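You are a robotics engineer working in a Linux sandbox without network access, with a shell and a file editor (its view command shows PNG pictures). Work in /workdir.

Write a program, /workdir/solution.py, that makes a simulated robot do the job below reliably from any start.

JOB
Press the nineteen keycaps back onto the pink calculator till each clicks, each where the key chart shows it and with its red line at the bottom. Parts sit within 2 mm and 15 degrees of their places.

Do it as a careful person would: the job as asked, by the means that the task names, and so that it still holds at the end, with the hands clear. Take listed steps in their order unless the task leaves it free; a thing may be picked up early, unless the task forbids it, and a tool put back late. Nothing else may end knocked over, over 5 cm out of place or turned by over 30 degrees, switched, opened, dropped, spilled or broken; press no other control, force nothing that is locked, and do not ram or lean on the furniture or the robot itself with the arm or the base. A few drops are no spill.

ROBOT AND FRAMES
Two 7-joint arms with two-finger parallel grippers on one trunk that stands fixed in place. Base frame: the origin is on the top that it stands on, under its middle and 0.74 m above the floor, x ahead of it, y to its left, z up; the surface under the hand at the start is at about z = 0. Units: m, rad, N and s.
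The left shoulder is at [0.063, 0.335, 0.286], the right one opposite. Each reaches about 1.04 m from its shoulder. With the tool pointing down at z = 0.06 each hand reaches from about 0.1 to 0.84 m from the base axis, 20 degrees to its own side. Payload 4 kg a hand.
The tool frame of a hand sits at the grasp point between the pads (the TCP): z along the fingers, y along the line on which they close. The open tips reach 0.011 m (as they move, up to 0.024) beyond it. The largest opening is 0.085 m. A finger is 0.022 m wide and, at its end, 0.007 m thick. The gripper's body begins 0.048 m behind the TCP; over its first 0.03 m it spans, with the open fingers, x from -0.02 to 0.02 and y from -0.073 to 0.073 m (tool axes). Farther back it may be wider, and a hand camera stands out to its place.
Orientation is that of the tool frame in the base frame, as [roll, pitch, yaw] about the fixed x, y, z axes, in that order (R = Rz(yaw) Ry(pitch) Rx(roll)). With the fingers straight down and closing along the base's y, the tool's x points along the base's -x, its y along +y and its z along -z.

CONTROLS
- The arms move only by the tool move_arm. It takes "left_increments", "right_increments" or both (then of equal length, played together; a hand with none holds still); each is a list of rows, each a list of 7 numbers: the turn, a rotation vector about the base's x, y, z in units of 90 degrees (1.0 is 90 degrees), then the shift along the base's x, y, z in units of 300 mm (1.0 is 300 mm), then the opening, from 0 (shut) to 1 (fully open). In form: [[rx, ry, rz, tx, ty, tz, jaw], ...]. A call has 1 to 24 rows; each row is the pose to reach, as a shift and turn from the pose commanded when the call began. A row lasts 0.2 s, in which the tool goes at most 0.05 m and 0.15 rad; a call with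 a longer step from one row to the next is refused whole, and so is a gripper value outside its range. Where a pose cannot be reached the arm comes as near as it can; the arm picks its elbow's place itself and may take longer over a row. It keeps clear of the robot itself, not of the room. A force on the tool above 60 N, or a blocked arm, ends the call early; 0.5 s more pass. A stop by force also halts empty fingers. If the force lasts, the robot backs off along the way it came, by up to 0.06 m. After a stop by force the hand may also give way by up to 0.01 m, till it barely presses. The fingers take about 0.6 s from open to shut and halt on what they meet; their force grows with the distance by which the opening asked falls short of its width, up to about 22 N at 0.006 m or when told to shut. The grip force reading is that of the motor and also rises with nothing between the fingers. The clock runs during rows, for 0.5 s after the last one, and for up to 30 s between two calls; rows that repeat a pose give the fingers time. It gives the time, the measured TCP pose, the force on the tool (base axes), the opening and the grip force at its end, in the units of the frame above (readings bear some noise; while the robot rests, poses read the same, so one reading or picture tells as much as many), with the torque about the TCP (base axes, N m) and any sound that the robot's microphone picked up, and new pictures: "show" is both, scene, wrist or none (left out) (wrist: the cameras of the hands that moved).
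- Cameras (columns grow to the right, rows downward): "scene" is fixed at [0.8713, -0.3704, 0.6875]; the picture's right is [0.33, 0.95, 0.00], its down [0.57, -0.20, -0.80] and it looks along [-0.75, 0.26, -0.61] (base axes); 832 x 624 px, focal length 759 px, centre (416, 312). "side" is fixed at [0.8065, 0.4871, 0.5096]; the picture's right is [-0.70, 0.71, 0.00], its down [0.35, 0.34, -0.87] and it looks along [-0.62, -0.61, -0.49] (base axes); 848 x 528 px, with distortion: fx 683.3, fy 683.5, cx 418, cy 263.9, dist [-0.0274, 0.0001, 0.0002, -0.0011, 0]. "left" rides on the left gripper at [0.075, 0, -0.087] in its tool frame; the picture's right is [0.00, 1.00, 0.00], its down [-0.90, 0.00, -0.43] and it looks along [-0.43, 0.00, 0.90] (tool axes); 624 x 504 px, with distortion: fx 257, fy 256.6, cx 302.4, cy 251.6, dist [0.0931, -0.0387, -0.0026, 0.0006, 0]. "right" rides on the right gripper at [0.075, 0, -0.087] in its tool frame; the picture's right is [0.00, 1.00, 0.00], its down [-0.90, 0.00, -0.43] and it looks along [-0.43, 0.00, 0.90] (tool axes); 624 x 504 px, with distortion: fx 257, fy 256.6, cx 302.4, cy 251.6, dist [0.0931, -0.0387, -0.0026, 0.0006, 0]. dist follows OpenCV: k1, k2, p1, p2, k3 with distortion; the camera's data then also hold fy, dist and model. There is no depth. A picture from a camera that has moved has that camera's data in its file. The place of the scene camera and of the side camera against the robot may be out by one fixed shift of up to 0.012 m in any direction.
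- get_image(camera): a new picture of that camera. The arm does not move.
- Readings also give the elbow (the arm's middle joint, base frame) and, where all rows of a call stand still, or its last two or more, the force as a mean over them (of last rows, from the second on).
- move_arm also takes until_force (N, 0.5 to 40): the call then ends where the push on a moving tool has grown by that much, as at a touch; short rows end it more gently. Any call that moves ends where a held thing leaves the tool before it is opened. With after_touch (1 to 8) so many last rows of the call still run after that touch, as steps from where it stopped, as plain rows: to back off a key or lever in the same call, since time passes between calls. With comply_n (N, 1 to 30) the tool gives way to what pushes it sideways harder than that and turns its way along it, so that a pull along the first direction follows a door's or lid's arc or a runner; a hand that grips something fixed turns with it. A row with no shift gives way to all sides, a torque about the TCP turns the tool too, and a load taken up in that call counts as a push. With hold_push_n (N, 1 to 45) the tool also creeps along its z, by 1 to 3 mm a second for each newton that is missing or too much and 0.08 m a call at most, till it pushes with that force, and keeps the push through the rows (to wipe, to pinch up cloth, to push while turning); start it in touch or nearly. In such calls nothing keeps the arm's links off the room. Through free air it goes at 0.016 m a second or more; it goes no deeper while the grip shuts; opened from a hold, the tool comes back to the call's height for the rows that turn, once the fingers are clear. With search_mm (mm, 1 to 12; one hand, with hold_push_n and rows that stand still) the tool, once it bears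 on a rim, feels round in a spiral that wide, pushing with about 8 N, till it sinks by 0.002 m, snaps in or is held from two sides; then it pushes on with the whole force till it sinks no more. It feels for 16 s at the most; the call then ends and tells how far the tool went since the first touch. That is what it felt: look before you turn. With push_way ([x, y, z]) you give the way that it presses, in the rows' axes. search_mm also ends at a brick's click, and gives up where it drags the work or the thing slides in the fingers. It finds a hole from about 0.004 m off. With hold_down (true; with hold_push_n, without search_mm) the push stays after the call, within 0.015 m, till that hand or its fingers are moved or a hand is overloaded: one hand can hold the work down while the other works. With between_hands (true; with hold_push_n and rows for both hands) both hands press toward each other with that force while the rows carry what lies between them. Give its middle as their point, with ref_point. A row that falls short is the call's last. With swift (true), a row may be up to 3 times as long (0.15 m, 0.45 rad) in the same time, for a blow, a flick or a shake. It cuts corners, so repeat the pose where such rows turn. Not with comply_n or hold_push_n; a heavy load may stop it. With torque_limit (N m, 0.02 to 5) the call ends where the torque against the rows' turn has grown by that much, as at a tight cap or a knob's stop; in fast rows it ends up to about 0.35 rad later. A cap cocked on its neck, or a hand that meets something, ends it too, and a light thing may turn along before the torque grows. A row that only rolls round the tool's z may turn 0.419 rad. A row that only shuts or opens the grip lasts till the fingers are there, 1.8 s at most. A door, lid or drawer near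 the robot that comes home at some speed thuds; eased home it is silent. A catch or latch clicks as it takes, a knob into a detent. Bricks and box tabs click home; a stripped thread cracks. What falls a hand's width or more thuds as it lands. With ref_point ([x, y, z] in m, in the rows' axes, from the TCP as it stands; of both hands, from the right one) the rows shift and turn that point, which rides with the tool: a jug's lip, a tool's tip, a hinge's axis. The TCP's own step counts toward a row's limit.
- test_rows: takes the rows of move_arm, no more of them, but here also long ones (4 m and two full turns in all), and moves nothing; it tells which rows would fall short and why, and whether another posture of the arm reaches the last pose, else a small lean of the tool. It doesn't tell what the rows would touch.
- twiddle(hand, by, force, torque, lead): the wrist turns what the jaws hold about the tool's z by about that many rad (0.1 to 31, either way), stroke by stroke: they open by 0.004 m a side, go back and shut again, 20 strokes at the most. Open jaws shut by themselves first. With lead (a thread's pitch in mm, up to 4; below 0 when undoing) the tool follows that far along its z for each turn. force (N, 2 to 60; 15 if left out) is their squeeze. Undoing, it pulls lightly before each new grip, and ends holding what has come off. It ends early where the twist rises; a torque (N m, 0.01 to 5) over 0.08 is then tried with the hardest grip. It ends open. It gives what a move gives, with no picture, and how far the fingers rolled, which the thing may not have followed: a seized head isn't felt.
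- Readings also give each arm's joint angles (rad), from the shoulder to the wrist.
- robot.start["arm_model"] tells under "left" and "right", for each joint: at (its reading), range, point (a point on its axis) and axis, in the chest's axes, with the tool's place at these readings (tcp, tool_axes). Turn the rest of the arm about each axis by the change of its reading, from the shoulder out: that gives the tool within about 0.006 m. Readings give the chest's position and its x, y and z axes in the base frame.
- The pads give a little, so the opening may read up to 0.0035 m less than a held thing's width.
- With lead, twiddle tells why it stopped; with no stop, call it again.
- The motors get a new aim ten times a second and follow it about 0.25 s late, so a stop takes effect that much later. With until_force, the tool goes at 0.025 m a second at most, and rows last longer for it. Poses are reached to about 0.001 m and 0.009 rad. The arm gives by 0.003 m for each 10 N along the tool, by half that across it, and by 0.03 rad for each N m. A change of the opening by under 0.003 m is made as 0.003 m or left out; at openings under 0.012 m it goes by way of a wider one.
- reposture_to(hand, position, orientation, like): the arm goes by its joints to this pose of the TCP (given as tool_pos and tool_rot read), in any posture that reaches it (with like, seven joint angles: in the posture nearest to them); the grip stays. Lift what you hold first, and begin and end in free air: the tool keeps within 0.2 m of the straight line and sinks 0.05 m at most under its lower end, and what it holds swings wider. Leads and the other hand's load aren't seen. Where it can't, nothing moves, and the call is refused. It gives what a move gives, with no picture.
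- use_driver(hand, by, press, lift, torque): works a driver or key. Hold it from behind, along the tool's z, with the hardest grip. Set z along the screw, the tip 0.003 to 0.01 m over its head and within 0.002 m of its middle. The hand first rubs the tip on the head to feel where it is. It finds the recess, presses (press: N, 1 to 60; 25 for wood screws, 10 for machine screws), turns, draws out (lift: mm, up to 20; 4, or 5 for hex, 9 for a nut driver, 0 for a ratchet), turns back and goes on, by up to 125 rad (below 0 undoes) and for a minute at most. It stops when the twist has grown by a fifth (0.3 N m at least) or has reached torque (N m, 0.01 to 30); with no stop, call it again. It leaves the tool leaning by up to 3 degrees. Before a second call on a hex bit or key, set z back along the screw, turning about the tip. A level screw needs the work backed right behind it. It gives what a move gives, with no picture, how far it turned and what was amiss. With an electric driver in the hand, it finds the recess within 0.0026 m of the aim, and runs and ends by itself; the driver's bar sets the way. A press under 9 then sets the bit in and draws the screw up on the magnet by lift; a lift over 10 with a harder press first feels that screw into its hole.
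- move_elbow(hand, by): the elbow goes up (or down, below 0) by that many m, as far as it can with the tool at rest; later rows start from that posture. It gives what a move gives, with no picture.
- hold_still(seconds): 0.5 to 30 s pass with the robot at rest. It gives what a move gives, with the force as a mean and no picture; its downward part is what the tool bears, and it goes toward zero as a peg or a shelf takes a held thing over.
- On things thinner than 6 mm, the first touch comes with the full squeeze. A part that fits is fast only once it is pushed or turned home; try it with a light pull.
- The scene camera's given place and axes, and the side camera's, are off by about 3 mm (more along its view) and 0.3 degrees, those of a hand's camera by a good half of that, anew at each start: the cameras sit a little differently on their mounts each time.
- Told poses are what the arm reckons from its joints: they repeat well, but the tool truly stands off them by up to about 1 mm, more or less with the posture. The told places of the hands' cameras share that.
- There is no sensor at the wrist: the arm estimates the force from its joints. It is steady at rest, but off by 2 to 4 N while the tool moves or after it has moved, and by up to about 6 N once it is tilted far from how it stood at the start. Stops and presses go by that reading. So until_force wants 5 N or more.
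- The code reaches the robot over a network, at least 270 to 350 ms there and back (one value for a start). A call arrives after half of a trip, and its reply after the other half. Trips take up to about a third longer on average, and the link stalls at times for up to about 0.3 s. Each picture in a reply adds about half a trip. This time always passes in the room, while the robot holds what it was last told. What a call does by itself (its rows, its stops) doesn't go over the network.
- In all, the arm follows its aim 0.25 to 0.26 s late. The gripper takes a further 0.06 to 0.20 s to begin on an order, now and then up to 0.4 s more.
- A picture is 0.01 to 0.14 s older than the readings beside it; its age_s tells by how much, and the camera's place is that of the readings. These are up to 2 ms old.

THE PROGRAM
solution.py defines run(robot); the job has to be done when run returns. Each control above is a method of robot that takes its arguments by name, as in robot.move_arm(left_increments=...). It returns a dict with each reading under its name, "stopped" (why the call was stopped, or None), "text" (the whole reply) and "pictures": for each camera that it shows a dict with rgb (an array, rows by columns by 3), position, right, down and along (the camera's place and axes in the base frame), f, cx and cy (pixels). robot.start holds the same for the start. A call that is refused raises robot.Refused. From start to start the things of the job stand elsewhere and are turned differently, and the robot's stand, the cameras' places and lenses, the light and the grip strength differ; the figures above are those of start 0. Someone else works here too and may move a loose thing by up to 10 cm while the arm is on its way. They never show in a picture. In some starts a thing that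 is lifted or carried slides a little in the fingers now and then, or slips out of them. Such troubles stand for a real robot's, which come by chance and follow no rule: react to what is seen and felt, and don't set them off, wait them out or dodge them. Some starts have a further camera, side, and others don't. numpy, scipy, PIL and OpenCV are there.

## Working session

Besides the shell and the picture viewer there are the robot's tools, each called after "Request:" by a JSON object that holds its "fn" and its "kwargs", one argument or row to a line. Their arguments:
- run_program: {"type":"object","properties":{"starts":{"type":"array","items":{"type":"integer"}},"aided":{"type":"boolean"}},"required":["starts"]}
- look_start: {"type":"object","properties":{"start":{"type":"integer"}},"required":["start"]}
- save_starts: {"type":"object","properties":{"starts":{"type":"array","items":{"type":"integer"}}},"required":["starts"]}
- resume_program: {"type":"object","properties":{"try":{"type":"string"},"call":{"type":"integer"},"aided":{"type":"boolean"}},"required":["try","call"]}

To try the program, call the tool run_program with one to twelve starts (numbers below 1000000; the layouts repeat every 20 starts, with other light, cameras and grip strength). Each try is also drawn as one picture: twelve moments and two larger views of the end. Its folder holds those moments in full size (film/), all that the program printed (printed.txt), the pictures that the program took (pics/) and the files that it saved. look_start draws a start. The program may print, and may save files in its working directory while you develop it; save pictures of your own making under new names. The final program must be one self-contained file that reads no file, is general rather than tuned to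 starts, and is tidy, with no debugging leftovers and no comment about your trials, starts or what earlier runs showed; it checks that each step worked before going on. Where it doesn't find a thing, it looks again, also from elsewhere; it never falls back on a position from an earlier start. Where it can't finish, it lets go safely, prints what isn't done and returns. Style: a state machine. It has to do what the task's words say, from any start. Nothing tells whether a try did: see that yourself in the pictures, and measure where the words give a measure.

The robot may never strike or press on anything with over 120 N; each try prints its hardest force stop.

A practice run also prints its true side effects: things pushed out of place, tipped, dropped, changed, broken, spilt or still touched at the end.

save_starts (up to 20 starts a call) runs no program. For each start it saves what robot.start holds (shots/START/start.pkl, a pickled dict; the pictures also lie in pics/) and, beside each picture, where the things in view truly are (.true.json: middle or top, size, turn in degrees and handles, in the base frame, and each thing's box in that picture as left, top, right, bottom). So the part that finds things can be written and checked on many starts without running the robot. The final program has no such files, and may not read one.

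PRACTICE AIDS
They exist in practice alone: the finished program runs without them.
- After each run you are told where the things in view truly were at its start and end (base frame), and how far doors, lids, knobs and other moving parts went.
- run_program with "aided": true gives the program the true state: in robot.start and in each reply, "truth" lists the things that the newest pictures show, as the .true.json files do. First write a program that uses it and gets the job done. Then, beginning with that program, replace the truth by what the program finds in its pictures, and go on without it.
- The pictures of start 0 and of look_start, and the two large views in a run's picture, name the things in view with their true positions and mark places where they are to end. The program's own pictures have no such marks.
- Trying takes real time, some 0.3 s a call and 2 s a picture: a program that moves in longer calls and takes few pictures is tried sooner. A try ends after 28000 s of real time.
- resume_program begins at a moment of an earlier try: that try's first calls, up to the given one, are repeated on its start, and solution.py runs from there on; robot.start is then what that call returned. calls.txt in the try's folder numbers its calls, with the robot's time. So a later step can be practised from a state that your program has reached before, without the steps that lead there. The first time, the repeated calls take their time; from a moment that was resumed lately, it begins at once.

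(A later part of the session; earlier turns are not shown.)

```bash
cd /workdir && ls && wc -l src/*.py && cat build.sh
```

```text
build.sh
pics
runs
shots
solution.py
src
src_v1
src_v2
start0
work
   70 src/10_head.py
  324 src/20_vision.py
  181 src/30_board.py
  141 src/35_stray.py
  151 src/40_arms.py
  141 src/50_table.py
  184 src/60_plan.py
  465 src/70_job.py
 1657 total
#!/bin/bash
# dev build; "final" strips the DEBUG lines
cd /workdir
if [ "$1" = final ]; then python3 work/strip.py > solution.py; else cat src/*.py work/debug.py > solution.py; fi
python3 -c "import solution" && wc -l solution.py; rm -rf __pycache__
```

```bash
cd /workdir && cat src/10_head.py src/40_arms.py src/50_table.py
```

```text
"""Puts the nineteen keycaps back on the pink calculator, as the key chart shows them.

The hand cameras read the key chart, find the caps and the keyboard and map what stands in the
way. A state machine then takes one cap at a time: look, grip by the top edge, carry, line up
over the stem, let go just above the neighbouring caps, press home with shut fingers, check.
"""
from collections import Counter
from dataclasses import dataclass, replace
from itertools import islice, product

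import cv2
import numpy as np
from scipy.optimize import least_squares, linear_sum_assignment
from scipy.spatial import cKDTree
from scipy.spatial.transform import Rotation

# The keys (m).
ROWS, COLS = 4, 5
KEYS = ROWS * COLS
CAP_RADIUS, CAP_HEIGHT = 0.010, 0.011
RIM_RADIUS = 0.0095            # the gold rim of a cap's face
LINE_DROP = 0.0054             # the red line below the middle of the face
KEY_PITCH = 0.027
DECK_Z = 0.014                 # the calculator's top between its keys
HOUSING_Z = 0.020              # the top of a key's housing
STEM_Z = 0.023                 # the middle of a stem
RESTING_Z = 0.0321             # the face of a cap that rests on its stem
SEATED_Z = 0.031               # the face of a cap that is home

# The calculator's body, from the middle of its keys (m).
BOARD_FRONT, BOARD_BACK, BOARD_SIDE = -0.059, 0.102, 0.075
DISPLAY_FRONT, DISPLAY_Z = 0.058, 0.036

# The chart (m).
CHART_PITCH = 0.030
CHART_SCALE = 1.57             # its print against that of the caps

UP = np.array([0.0, 0.0, 1.0])


def wrap(angle):
    return (angle + np.pi) % (2 * np.pi) - np.pi


def unit(vectors):
    return vectors / (np.linalg.norm(vectors, axis=-1, keepdims=True) + 1e-12)


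def heading(angle):
    return np.array([np.cos(angle), np.sin(angle), 0.0])


def spin(angle):
    c, s = np.cos(angle), np.sin(angle)
    return np.array([[c, -s, 0.0], [s, c, 0.0], [0.0, 0.0, 1.0]])


def at_height(point, z):
    return np.array([point[0], point[1], z])


def ring(middle, radius, count=12):
    return [middle + radius * heading(angle) for angle in np.linspace(0, 2 * np.pi, count, endpoint=False)]


def gap(a, b):
    """Distance between two places as seen from above."""
    return float(np.hypot(a[0] - b[0], a[1] - b[1]))


# ---------------------------------------------------------------------------------------------
# The arms
# ---------------------------------------------------------------------------------------------

FULL_OPENING = 0.085
TIP_REACH = 0.0243             # the finger tips beyond the TCP, when nearly shut
WRIST_BACK = 0.3338            # the wrist's centre behind the finger tips
WRIST_RANGE = (0.258, 0.715)   # its distance from the shoulder
ROW_SHIFT, ROW_TURN, CALL_ROWS = 0.045, 0.14, 20


@dataclass
class Pose:
    """Fingers down: the point between their tips, their turn, and their lean about the closing line.

    At yaw 0 the camera is on the robot's side; a lean above 0 raises the camera.
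    """
    tip: np.ndarray
    yaw: float
    lean: float = 0.0

    @property
    def axes(self):
        c, s = np.cos(self.lean), np.sin(self.lean)
        return spin(self.yaw) @ np.array([[-c, 0, -s], [0, 1, 0], [s, 0, -c]])

    @property
    def tcp(self):
        return self.tip - TIP_REACH * self.axes[:, 2]

    def shifted(self, shift):
        return Pose(self.tip + shift, self.yaw, self.lean)

    def at(self, z):
        return Pose(at_height(self.tip, z), self.yaw, self.lean)


class Dropped(Exception):
    """The held cap has left the fingers."""


class Arm:
    """One arm, moved by absolute poses."""

    def __init__(self, robot, name):
        self.robot, self.name = robot, name
        self.reply = robot.start
        model = robot.start["arm_model"][name]
        self.shoulder = np.array(robot.start["chest position"]) + model["point"][1] @ np.array(robot.start["chest axes"])
        self.side = np.sign(self.shoulder[1])
        self.mount = np.zeros(6)
        self.jaw = self.opening
        self.aim = self.tool
        self.barred = []            # poses that proved out of reach
        self.holding = False
        self.clicked = False        # whether a click was heard since this was last cleared

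    @property
    def tool(self):
        """The measured place and axes of the TCP."""
        return (np.array(self.reply[f"{self.name}_tool_pos"]),
                Rotation.from_euler("xyz", self.reply[f"{self.name}_tool_rot"]).as_matrix())

    @property
    def pose(self):
        place, axes = self.tool
        return Pose(place + TIP_REACH * axes[:, 2], np.arctan2(-axes[0, 1], axes[1, 1]), np.arctan2(axes[2, 0], -axes[2, 2]))

    @property
    def opening(self):
        return self.reply[f"{self.name}_opening"]

    @property
    def view(self):
        return View(self.reply["pictures"][self.name], self.mount)

    def polar(self, pose):
        """A pose as seen from the shoulder: distance, bearing, height, the wrist's twist, lean."""
        x, y, _ = pose.tip - self.shoulder
        bearing = np.arctan2(y, x)
        return np.array([np.hypot(x, y), bearing, pose.tip[2], (pose.yaw - bearing) % (2 * np.pi), pose.lean])

    def reaches(self, pose):
        wrist = pose.tip - WRIST_BACK * pose.axes[:, 2] - self.shoulder
        twist = (pose.yaw - np.arctan2(wrist[1], wrist[0])) % (2 * np.pi)
        return (WRIST_RANGE[0] < np.linalg.norm(wrist) < WRIST_RANGE[1] and np.hypot(*wrist[:2]) > 0.2
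                and abs(twist - np.pi) < np.pi - 0.5 and not any(
                    gap(pose.tip, other.tip) < 0.02 and pose.tip[2] < other.tip[2] + 0.02
                    and abs(wrap(pose.yaw - other.yaw)) < 0.4 and abs(pose.lean - other.lean) < 0.05 for other in self.barred))

    def sweep(self, start, end, fine=1):
        """Poses a row apart along an arc round the shoulder, on which the wrist stays in its range."""
        a, b = self.polar(start), self.polar(end)
        change = b - a
        shift = np.linalg.norm([change[0], change[1] * max(a[0], b[0]), change[2]]) + TIP_REACH * abs(change[4])
        count = int(fine * max(shift / ROW_SHIFT, np.hypot(change[1] + change[3], change[4]) / ROW_TURN)) + 1
        return [Pose(at_height(self.shoulder + distance * heading(bearing), z), twist + bearing, lean)
                for distance, bearing, z, twist, lean in np.linspace(a, b, count + 1)[1:]]

    def path(self, stops, start=None):
        poses = []
        for stop in stops:
            poses += self.sweep(poses[-1] if poses else start or self.pose, stop)
        return poses

    def rows(self, poses):
        place, axes = self.aim
        rows, last = [], np.zeros(3)
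        for pose in poses:
            turn = Rotation.from_matrix(pose.axes @ axes.T).as_rotvec()
            last = min((turn + 2 * np.pi * k * unit(turn) for k in (0, -1, 1)), key=lambda same: np.linalg.norm(same - last))
            rows.append(np.r_[last / (np.pi / 2), (pose.tcp - place) / 0.3, min(self.jaw / FULL_OPENING, 1.0)].tolist())
        first = np.array(rows[0][:6])
        steps = int(max(np.linalg.norm(first[:3]) * np.pi / 2 / ROW_TURN, np.linalg.norm(first[3:]) * 0.3 / ROW_SHIFT) / 1.05) + 1
        lead_in = [[*(first * k / steps).tolist(), rows[0][6]] for k in range(1, min(steps, 4))]
        return {f"{self.name}_increments": lead_in + rows}

    def can_play(self, poses):
        stride = len(poses) // CALL_ROWS + 1
        return "every row is in reach" in self.robot.test_rows(**self.rows(poses[::-stride][::-1]))["text"]

    def play(self, poses, look=False, **options):
        """Plays poses as rows; tells whether they ran to their end."""
        for first in range(0, len(poses), CALL_ROWS):
            part = poses[first:first + CALL_ROWS]
            if look and first + CALL_ROWS >= len(poses):
                part, options = part + part[-1:], {**options, "show": "wrist"}
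            self.reply = self.robot.move_arm(**self.rows(part), **options)
            text = self.reply["text"]
            stopped = self.reply["stopped"] or "out of reach" in text
            self.aim = self.tool if stopped else (part[-1].tcp, part[-1].axes)
            self.clicked |= "snap" in text
            if self.holding and (self.opening < CAP_HEIGHT / 2 or "left the tool" in text):
                self.holding = False
                raise Dropped
            if stopped:
                return False
        return True

    def settle(self):
        """In free air: takes the measured pose for the commanded one where the arm has fallen short of it."""
        (place, axes), (aim_place, aim_axes) = self.tool, self.aim
        if np.linalg.norm(place - aim_place) > 0.003 or Rotation.from_matrix(axes @ aim_axes.T).magnitude() > 0.03:
            DEBUG(None, "settle", ((place - aim_place) * 1e3).round(1), round(Rotation.from_matrix(axes @ aim_axes.T).magnitude(), 3))
            self.aim = self.tool

    def move(self, *stops, jaw=None, look=False, **options):
        self.jaw = self.jaw if jaw is None else jaw
        return self.play(self.path(stops), look, **options)


# ---------------------------------------------------------------------------------------------
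# What is known of the table, and the room that a hand needs on it
# ---------------------------------------------------------------------------------------------

PICK_JAW, RELEASE_JAW = 0.030, 0.026
PAD_HALF_WIDTH = 0.011


def marked(points, margin):
    """Obstacles are rows of x, y, z and the distance to keep from that point."""
    points = np.reshape(points, (-1, 3))
    return np.c_[points, np.full(len(points), margin)]


def patch(origin, along, across, step):
    """Points on a rectangle, given by a corner and its two sides."""
    a, b = (np.linspace(0, 1, int(np.linalg.norm(side) / step) + 2) for side in (along, across))
    return origin + a[:, None, None] * along + b[None, :, None] * across


def robot_body(arms):
    """The feet of the arms, and the mast between them with its bracket."""
    feet = [ring(at_height(arm.shoulder, z), 0.047) for arm in arms for z in (0.03, 0.1, 0.2, 0.3)]
    mast = [ring(np.array([x, 0.0, z]), radius) for x, z, radius in (
        (0.0, 0.04, 0.048), (0.0, 0.1, 0.04), (-0.02, 0.15, 0.018), (-0.04, 0.2, 0.018), (-0.07, 0.3, 0.018))]
    bracket = patch(np.array([0.04, -0.026, 0.1]), np.array([0.03, 0, 0]), np.array([0, 0.052, 0]), 0.015)
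    return np.vstack([marked(feet, 0.015), marked(mast, 0.004), marked(bracket, -0.0002)])


def clearance(pose, obstacles, jaw=PICK_JAW):
    """The room to spare round the hand at this pose, and on its way there along the fingers."""
    half = jaw / 2
    rear, front, side, foot = np.array([                 # towards the camera, sideways, above the tips
        (-0.011, 0.011, half + 0.0075, 0.0),             # pads
        (-0.014, 0.014, half + 0.016, 0.020),            # fingers
        (-0.020, 0.020, half + 0.034, 0.037),
        (-0.020, 0.020, 0.068, 0.060),
        (-0.040, 0.040, 0.045, 0.085),                   # body
        (0.000, 0.100, 0.025, 0.088),                    # camera
        (-0.048, 0.098, 0.048, 0.150)]).T[:, :, None]    # wrist
    x, y, z = ((obstacles[:, :3] - pose.tip) @ pose.axes).T
    outside = np.maximum([np.maximum(rear - x, x - front), np.abs(y) - side, foot + z], 0.0)
    return float((np.linalg.norm(outside, axis=0).min(0) - obstacles[:, 3]).min(initial=1.0))


class Table:
    """What the pictures have shown so far."""

    def __init__(self, arms):
        self.chart = None
        self.board = None
        self.mounted = set()        # keys whose cap is home
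        self.loose = []             # caps that lie face up on the table
        self.strays = []            # caps that lie in some other way
        self.spots = []             # places where caps have lain, so where the table is bare and level
        self.standing = np.zeros((0, 3))
        self.robot = robot_body(arms)

    def tall(self, but=None):
        """The obstacles that a travelling hand may meet."""
        parts = [self.robot, marked(self.standing, 0.007), marked(self.standing * [1, 1, 0.4], 0.003),
                 marked([stray.middle for stray in self.strays if stray is not but], CAP_RADIUS + 0.003)]
        if self.chart:
            up, left, _ = self.chart.axes
            corner = self.chart.origin - 0.056 * up - 0.080 * left
            parts.append(marked(patch(corner, 0.146 * up, 0.160 * left, 0.008), 0.004))
        return np.vstack(parts)

    def over_keys(self, but=None):
        """The obstacles for a hand that sets a cap on its stem."""
        faces = [ring(place, CAP_RADIUS + 0.0012) for place in self.board.keys(SEATED_Z)[list(self.mounted)]]
        return np.vstack([self.tall(but), marked(faces, 0.0002)])

    def obstacles(self, but=None):
        """All obstacles but one cap."""
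        along, across = spin(self.board.yaw).T[:2]
        corner = self.board.middle - BOARD_SIDE * across + HOUSING_Z * UP
        deck = patch(corner + BOARD_FRONT * along, (DISPLAY_FRONT - BOARD_FRONT) * along, 2 * BOARD_SIDE * across, 0.008)
        display = patch(corner + DISPLAY_FRONT * along, (BOARD_BACK - DISPLAY_FRONT) * along + (DISPLAY_Z - HOUSING_Z) * UP,
                        2 * BOARD_SIDE * across, 0.008)
        caps = [at_height(cap.place, CAP_RADIUS) for cap in self.loose if cap is not but]
        return np.vstack([self.over_keys(but), marked(deck, 0.002), marked(display, 0.002),
                          marked(self.board.keys(STEM_Z), 0.003), marked(caps, CAP_RADIUS + 0.0015)])

    def note_board(self, view):
        sighting = find_board(view, self.chart, self.board)
        if sighting:
            if self.board is None:
                self.mounted = {key for key, cap in sighting.caps.items() if sighting.board.bears(cap, key)}
            self.board = sighting.board
            self.mounted -= set(sighting.stems)
            margin = np.where(self.standing[:, 2] < DISPLAY_Z + 0.015, 0.015, -0.005)
            self.standing = self.standing[~self.board.covers(self.standing, margin)]
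        return sighting

    def lying(self, view):
        """The caps that the view shows face up on the table."""
        return [cap for cap in find_caps(view, self.chart, CAP_HEIGHT)
                if abs(rim_height(view, cap.place) - CAP_HEIGHT) < 0.06 * view.position[2]
                and not self.board.covers(view.on_level(view.pixels(cap.place), SEATED_Z)[0], -0.008)]

    def seated(self, view):
        """The caps that the view shows plainly where they were pressed home."""
        return [cap for cap in find_caps(view, self.chart, SEATED_Z)
                if cap.key in self.mounted and cap.fit > 0.88 and self.board.bears(cap, cap.key)]

    def strays_in(self, views):
        """The caps in the views that neither lie face up on the table nor are home."""
        caps = sorted((cap for view in views for cap in self.lying(view) + self.seated(view)), key=lambda cap: -cap.detail)
        faces = [cap.place for i, cap in enumerate(caps) if all(gap(cap.place, other.place) > 0.01 for other in caps[:i])]
        return [stray for stray in find_strays([Clues(view, self.board, faces) for view in views], self.board, self.mounted)
                if stray.normal[2] < 0.85 or all(np.linalg.norm(stray.middle - cap.middle) > 0.007 for cap in self.loose)]

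    def note_caps(self, view):
        for cap in self.lying(view):
            there = [old for old in self.loose if gap(old.place, cap.place) < 0.014]
            if there and there[0].detail > 1.15 * cap.detail and gap(there[0].place, cap.place) < 0.006:
                continue
            self.loose = [old for old in self.loose if gap(old.place, cap.place) >= 0.014
                          and not (old.key == cap.key and old.sure and cap.sure)] + [cap]
            if all(gap(spot, cap.place) > 0.015 for spot in self.spots):
                self.spots.append(at_height(cap.place, 0.0))

    def forget(self, cap):
        self.loose = [other for other in self.loose if other is not cap]
        self.strays = [other for other in self.strays if other is not cap]

    def complete(self):
        """Whether each cap is known to be somewhere."""
        return len({cap.key for cap in self.loose if cap.sure} | self.mounted) + len(self.strays) >= KEYS

    def wanted(self):
        """The loose caps paired with the bare keys that they are most like."""
        keys = [key for key in range(KEYS) if key not in self.mounted]
        if not self.loose or not keys:
            return []
        caps, columns = linear_sum_assignment([cap.fits[keys] for cap in self.loose], maximize=True)
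        pairs = [(self.loose[i], self.loose[i].key if self.loose[i].sure else keys[j]) for i, j in zip(caps, columns)]
        return [(cap, key) for cap, key in pairs if key in keys]
```

```bash
cd /workdir && cat src/60_plan.py
```

```text
# ---------------------------------------------------------------------------------------------
# Planning
# ---------------------------------------------------------------------------------------------

CRUISE_Z = 0.048               # at this height the tips and a held cap pass over the calculator
STRAY_Z = 0.066                # the same for a cap that is held in any way
SURVEY_Z = 0.25
YAWS = np.linspace(-np.pi, np.pi, 24, endpoint=False)
LEANS = np.array([-0.5, -0.25, 0.0, 0.25, 0.5, 0.7, 0.9])

# How far the tips reach down a cap, and the height of its face when they let it go on the stem.
# The shallow grip keeps the tips above neighbours that leave no room for a finger.
DEEP, SHALLOW = (0.0075, RESTING_Z + 0.0017), (0.0035, SEATED_Z + 0.004)


@dataclass
class Grip:
    """A way to hold a cap."""
    arm: Arm
    cap: "Cap | Stray"
    key: int                    # None for a stray
    pose: Pose
    release: float = None       # the face's height on the stem; None for a grip that is of no use there

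    @property
    def cruise(self):
        return STRAY_Z if self.key is None else CRUISE_Z

    def carried_to(self, place, yaw):
        """The hand's pose that brings the cap's face to this place and turn."""
        turn = yaw - self.cap.yaw
        return Pose(place + spin(turn) @ (self.pose.tip - self.cap.place), self.pose.yaw + turn, self.pose.lean)

    def on_stem(self, board):
        return self.carried_to(board.keys(self.release)[self.key], board.yaw)


def boxed_in(key):
    """Whether a key is one of the few that, left to the last, leave all others room for a deep grip."""
    return all(index % 2 for index in divmod(key, COLS))


def lifted(pose, z=CRUISE_Z):
    """The pose drawn back along the fingers, or as nearly so as leads it up steeply, to this height."""
    back = -Pose(pose.tip, pose.yaw, np.clip(pose.lean, -0.5, 0.5)).axes[:, 2]
    return pose.shifted((z - pose.tip[2]) / back[2] * back)


def workable(arm, pose):
    return arm.reaches(pose) and arm.reaches(lifted(pose))


def nearby(obstacles, point):
    return obstacles[np.linalg.norm(obstacles[:, :2] - point[:2], axis=1) < 0.3]


def effort(arm, pose):
    """A cost for the wrist's turn and bend, and for the hand's way to a pose."""
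    now, twist = arm.pose, arm.polar(pose)[3]
    return 0.25 * abs(twist - arm.polar(now)[3]) + pose.lean * np.cos(twist) + 3.0 * gap(pose.tip, now.tip)


def direct_grips(table, arm, cap, key):
    """Upright grips, with their costs, from which this arm brings the cap to its stem."""
    board = table.board
    obstacles, over_keys = nearby(table.obstacles(but=cap), cap.place), nearby(table.over_keys(), board.middle)
    tall = nearby(table.tall(), board.middle)
    for yaw in YAWS:
        for penalty, (depth, release) in ((0.0, DEEP), (2.5, SHALLOW)):
            grip = Grip(arm, cap, key, Pose(cap.place - depth * UP, yaw), release)
            goal = grip.on_stem(board)
            if workable(arm, grip.pose) and workable(arm, goal) and clearance(goal, over_keys, RELEASE_JAW) > 0:
                room = min(clearance(grip.pose, obstacles), clearance(goal, tall, RELEASE_JAW))
                keys_in_view = min((board.middle - goal.tip) @ goal.axes[:, 0], 0.0)
                if room > 0:
                    yield effort(arm, grip.pose) + penalty - 150 * min(room, 0.008) - 10 * keys_in_view, grip
                    break


def righted(grip, leans):
    """How near to lying face up the cap comes if it is set down at each of these leans: 0 to 1."""
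    normal = grip.pose.axes.T @ grip.cap.normal
    upward = np.sin(leans) * normal[0] - np.cos(leans) * normal[2]
    return np.interp(upward, [-1.0, -0.5, -0.25, 0.0, 0.5, 0.75, 1.0], [0.0, 0.05, 0.42, 0.5, 0.5, 0.92, 1.0])


def first_touch(cap, axes):
    """How far past a cap's middle the finger tips come level with its top, and with its widest part."""
    _, square, along = np.abs(cap.normal @ axes)
    top = -half_height(cap.normal @ axes)
    return top, top + 0.001 if square > 0.7 else -CAP_HEIGHT / 2 * along


def relay_grips(table, arm, cap, key=None):
    """Grips, with their costs, that serve to bring a cap to a better place or the right way up."""
    obstacles = nearby(table.obstacles(but=cap), cap.middle)
    below = half_height(cap.normal) - 0.002
    for lean, yaw in product(LEANS, YAWS):
        axes = Pose(cap.middle, yaw, lean).axes
        square = min(abs(axes[:, 1] @ cap.normal), 1.0)
        misfit = square * np.sqrt(1 - square ** 2)
        if misfit > 0.25 or not workable(arm, Pose(cap.middle, yaw, lean)):
            continue
        top, widest = first_touch(cap, axes)
        for aside in (0.0, 0.004, -0.004, 0.0075, -0.0075):
            deepest = min((below + aside * np.sin(lean) - PAD_HALF_WIDTH * abs(np.sin(lean))) / np.cos(lean), 0.004)
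            for ahead in np.arange(deepest, top + 0.001, -0.001):
                grip = Grip(arm, cap, key, Pose(cap.middle + axes @ [aside, 0.0, ahead], yaw, lean))
                if (room := clearance(grip.pose, obstacles)) > 0:
                    weakness = np.interp(ahead - widest, [-0.006, 0.0, 0.002, 0.005], [16.0, 8.0, 2.0, 0.0])
                    yield (effort(arm, grip.pose) - 200 * min(room, 0.012) + weakness + 5e4 * aside ** 2
                           + 2 * abs(lean) + 8 * misfit - 12 * righted(grip, LEANS).max()), grip
                    break


def accessible(table, arms, key):
    """Whether a hand can come down on the stem of this key at all."""
    depth, release = SHALLOW
    tip, obstacles = table.board.keys(release - depth)[key], nearby(table.over_keys(), table.board.middle)
    return any(workable(arm, Pose(tip, yaw)) and clearance(Pose(tip, yaw), obstacles, RELEASE_JAW) > 0
               for arm in arms for yaw in YAWS)


def free_spots(table, start, room):
    """The spots with so much room round them, those on the way from start to the keyboard first."""
    obstacles = table.obstacles()
    spots = [spot for spot in table.spots
             if (np.linalg.norm(obstacles[:, :2] - spot[:2], axis=1) - obstacles[:, 3]).min() > room]
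    return sorted(spots, key=lambda spot: gap(spot, start) + gap(spot, table.board.middle))


def stopovers(table, arms, grip):
    """Poses that set a held cap down, first those after which it can be gripped for its stem."""
    obstacles, others = table.obstacles(), []
    for spot in free_spots(table, grip.arm.pose.tip, 0.022):
        for turn in sorted(YAWS[::2], key=abs):
            cap = replace(grip.cap, place=at_height(spot, CAP_HEIGHT), yaw=grip.cap.yaw + turn)
            pose = grip.carried_to(cap.place, cap.yaw)
            if workable(grip.arm, pose) and clearance(pose, nearby(obstacles, spot)) > 0.004:
                if any(any(direct_grips(table, arm, cap, grip.key)) for arm in arms):
                    yield pose
                    break
                others.append(pose)
    yield from others


def rightings(table, grip):
    """Poses that set a stray cap down, first those that bring it nearest to lying face up."""
    arm, obstacles, options = grip.arm, table.obstacles(), []
    for spot in free_spots(table, arm.pose.tip, 0.022)[:12]:
        around = nearby(obstacles, spot)
        for (lean, worth), yaw in product(zip(LEANS, righted(grip, LEANS)), YAWS[::2]):
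            turn = Pose(spot, yaw, lean).axes @ grip.pose.axes.T
            tip = at_height(spot, half_height(turn @ grip.cap.normal)) + turn @ (grip.pose.tip - grip.cap.middle)
            pose = Pose(at_height(tip, max(tip[2], 0.0007 + PAD_HALF_WIDTH * abs(np.sin(lean)))), yaw, lean)
            if workable(arm, pose) and (room := clearance(pose, around)) > 0.004:
                options.append((effort(arm, pose) - 100 * min(room, 0.015) + abs(lean) - 20 * worth, pose))
    return [pose for _, pose in sorted(options, key=lambda option: option[0])]


def viewpoints(table, arm, target, height, past):
    """Poses, with their costs, that show the target clear of the fingers; these stand so far past it."""
    tall = nearby(table.tall(), target)
    for rise, aside in [(rise, aside) for rise in (0.0, 0.05, 0.11) for aside in (0.0, -0.07, 0.07)]:
        for yaw in YAWS:
            pose = Pose(at_height(target + spin(yaw) @ [past, aside, 0.0], height + rise), yaw)
            if arm.reaches(pose) and clearance(pose, tall) > 0.012:
                yield effort(arm, pose) + 25 * rise + 12 * abs(aside), pose


def route(table, arm, goal):
    """The lowest way to a pose that keeps well clear of what stands on the table."""
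    start, tall = arm.pose, table.tall()
    ways = []
    for height in (CRUISE_Z, 0.08, 0.12, 0.16, 0.2, SURVEY_Z):
        a, b = (pose.at(max(pose.tip[2], height)) for pose in (start, goal))
        room = min(clearance(pose, tall) for pose in [a, *arm.sweep(a, b, fine=3)])
        stops = [pose for pose, near in ((a, start), (b, goal)) if pose.tip[2] > near.tip[2] + 0.003] + [goal]
        ways.append((min(room, 0.015) - 0.03 * height, stops))
        if room > 0.015:
            break
    return arm.path(max(ways, key=lambda way: way[0])[1])
```

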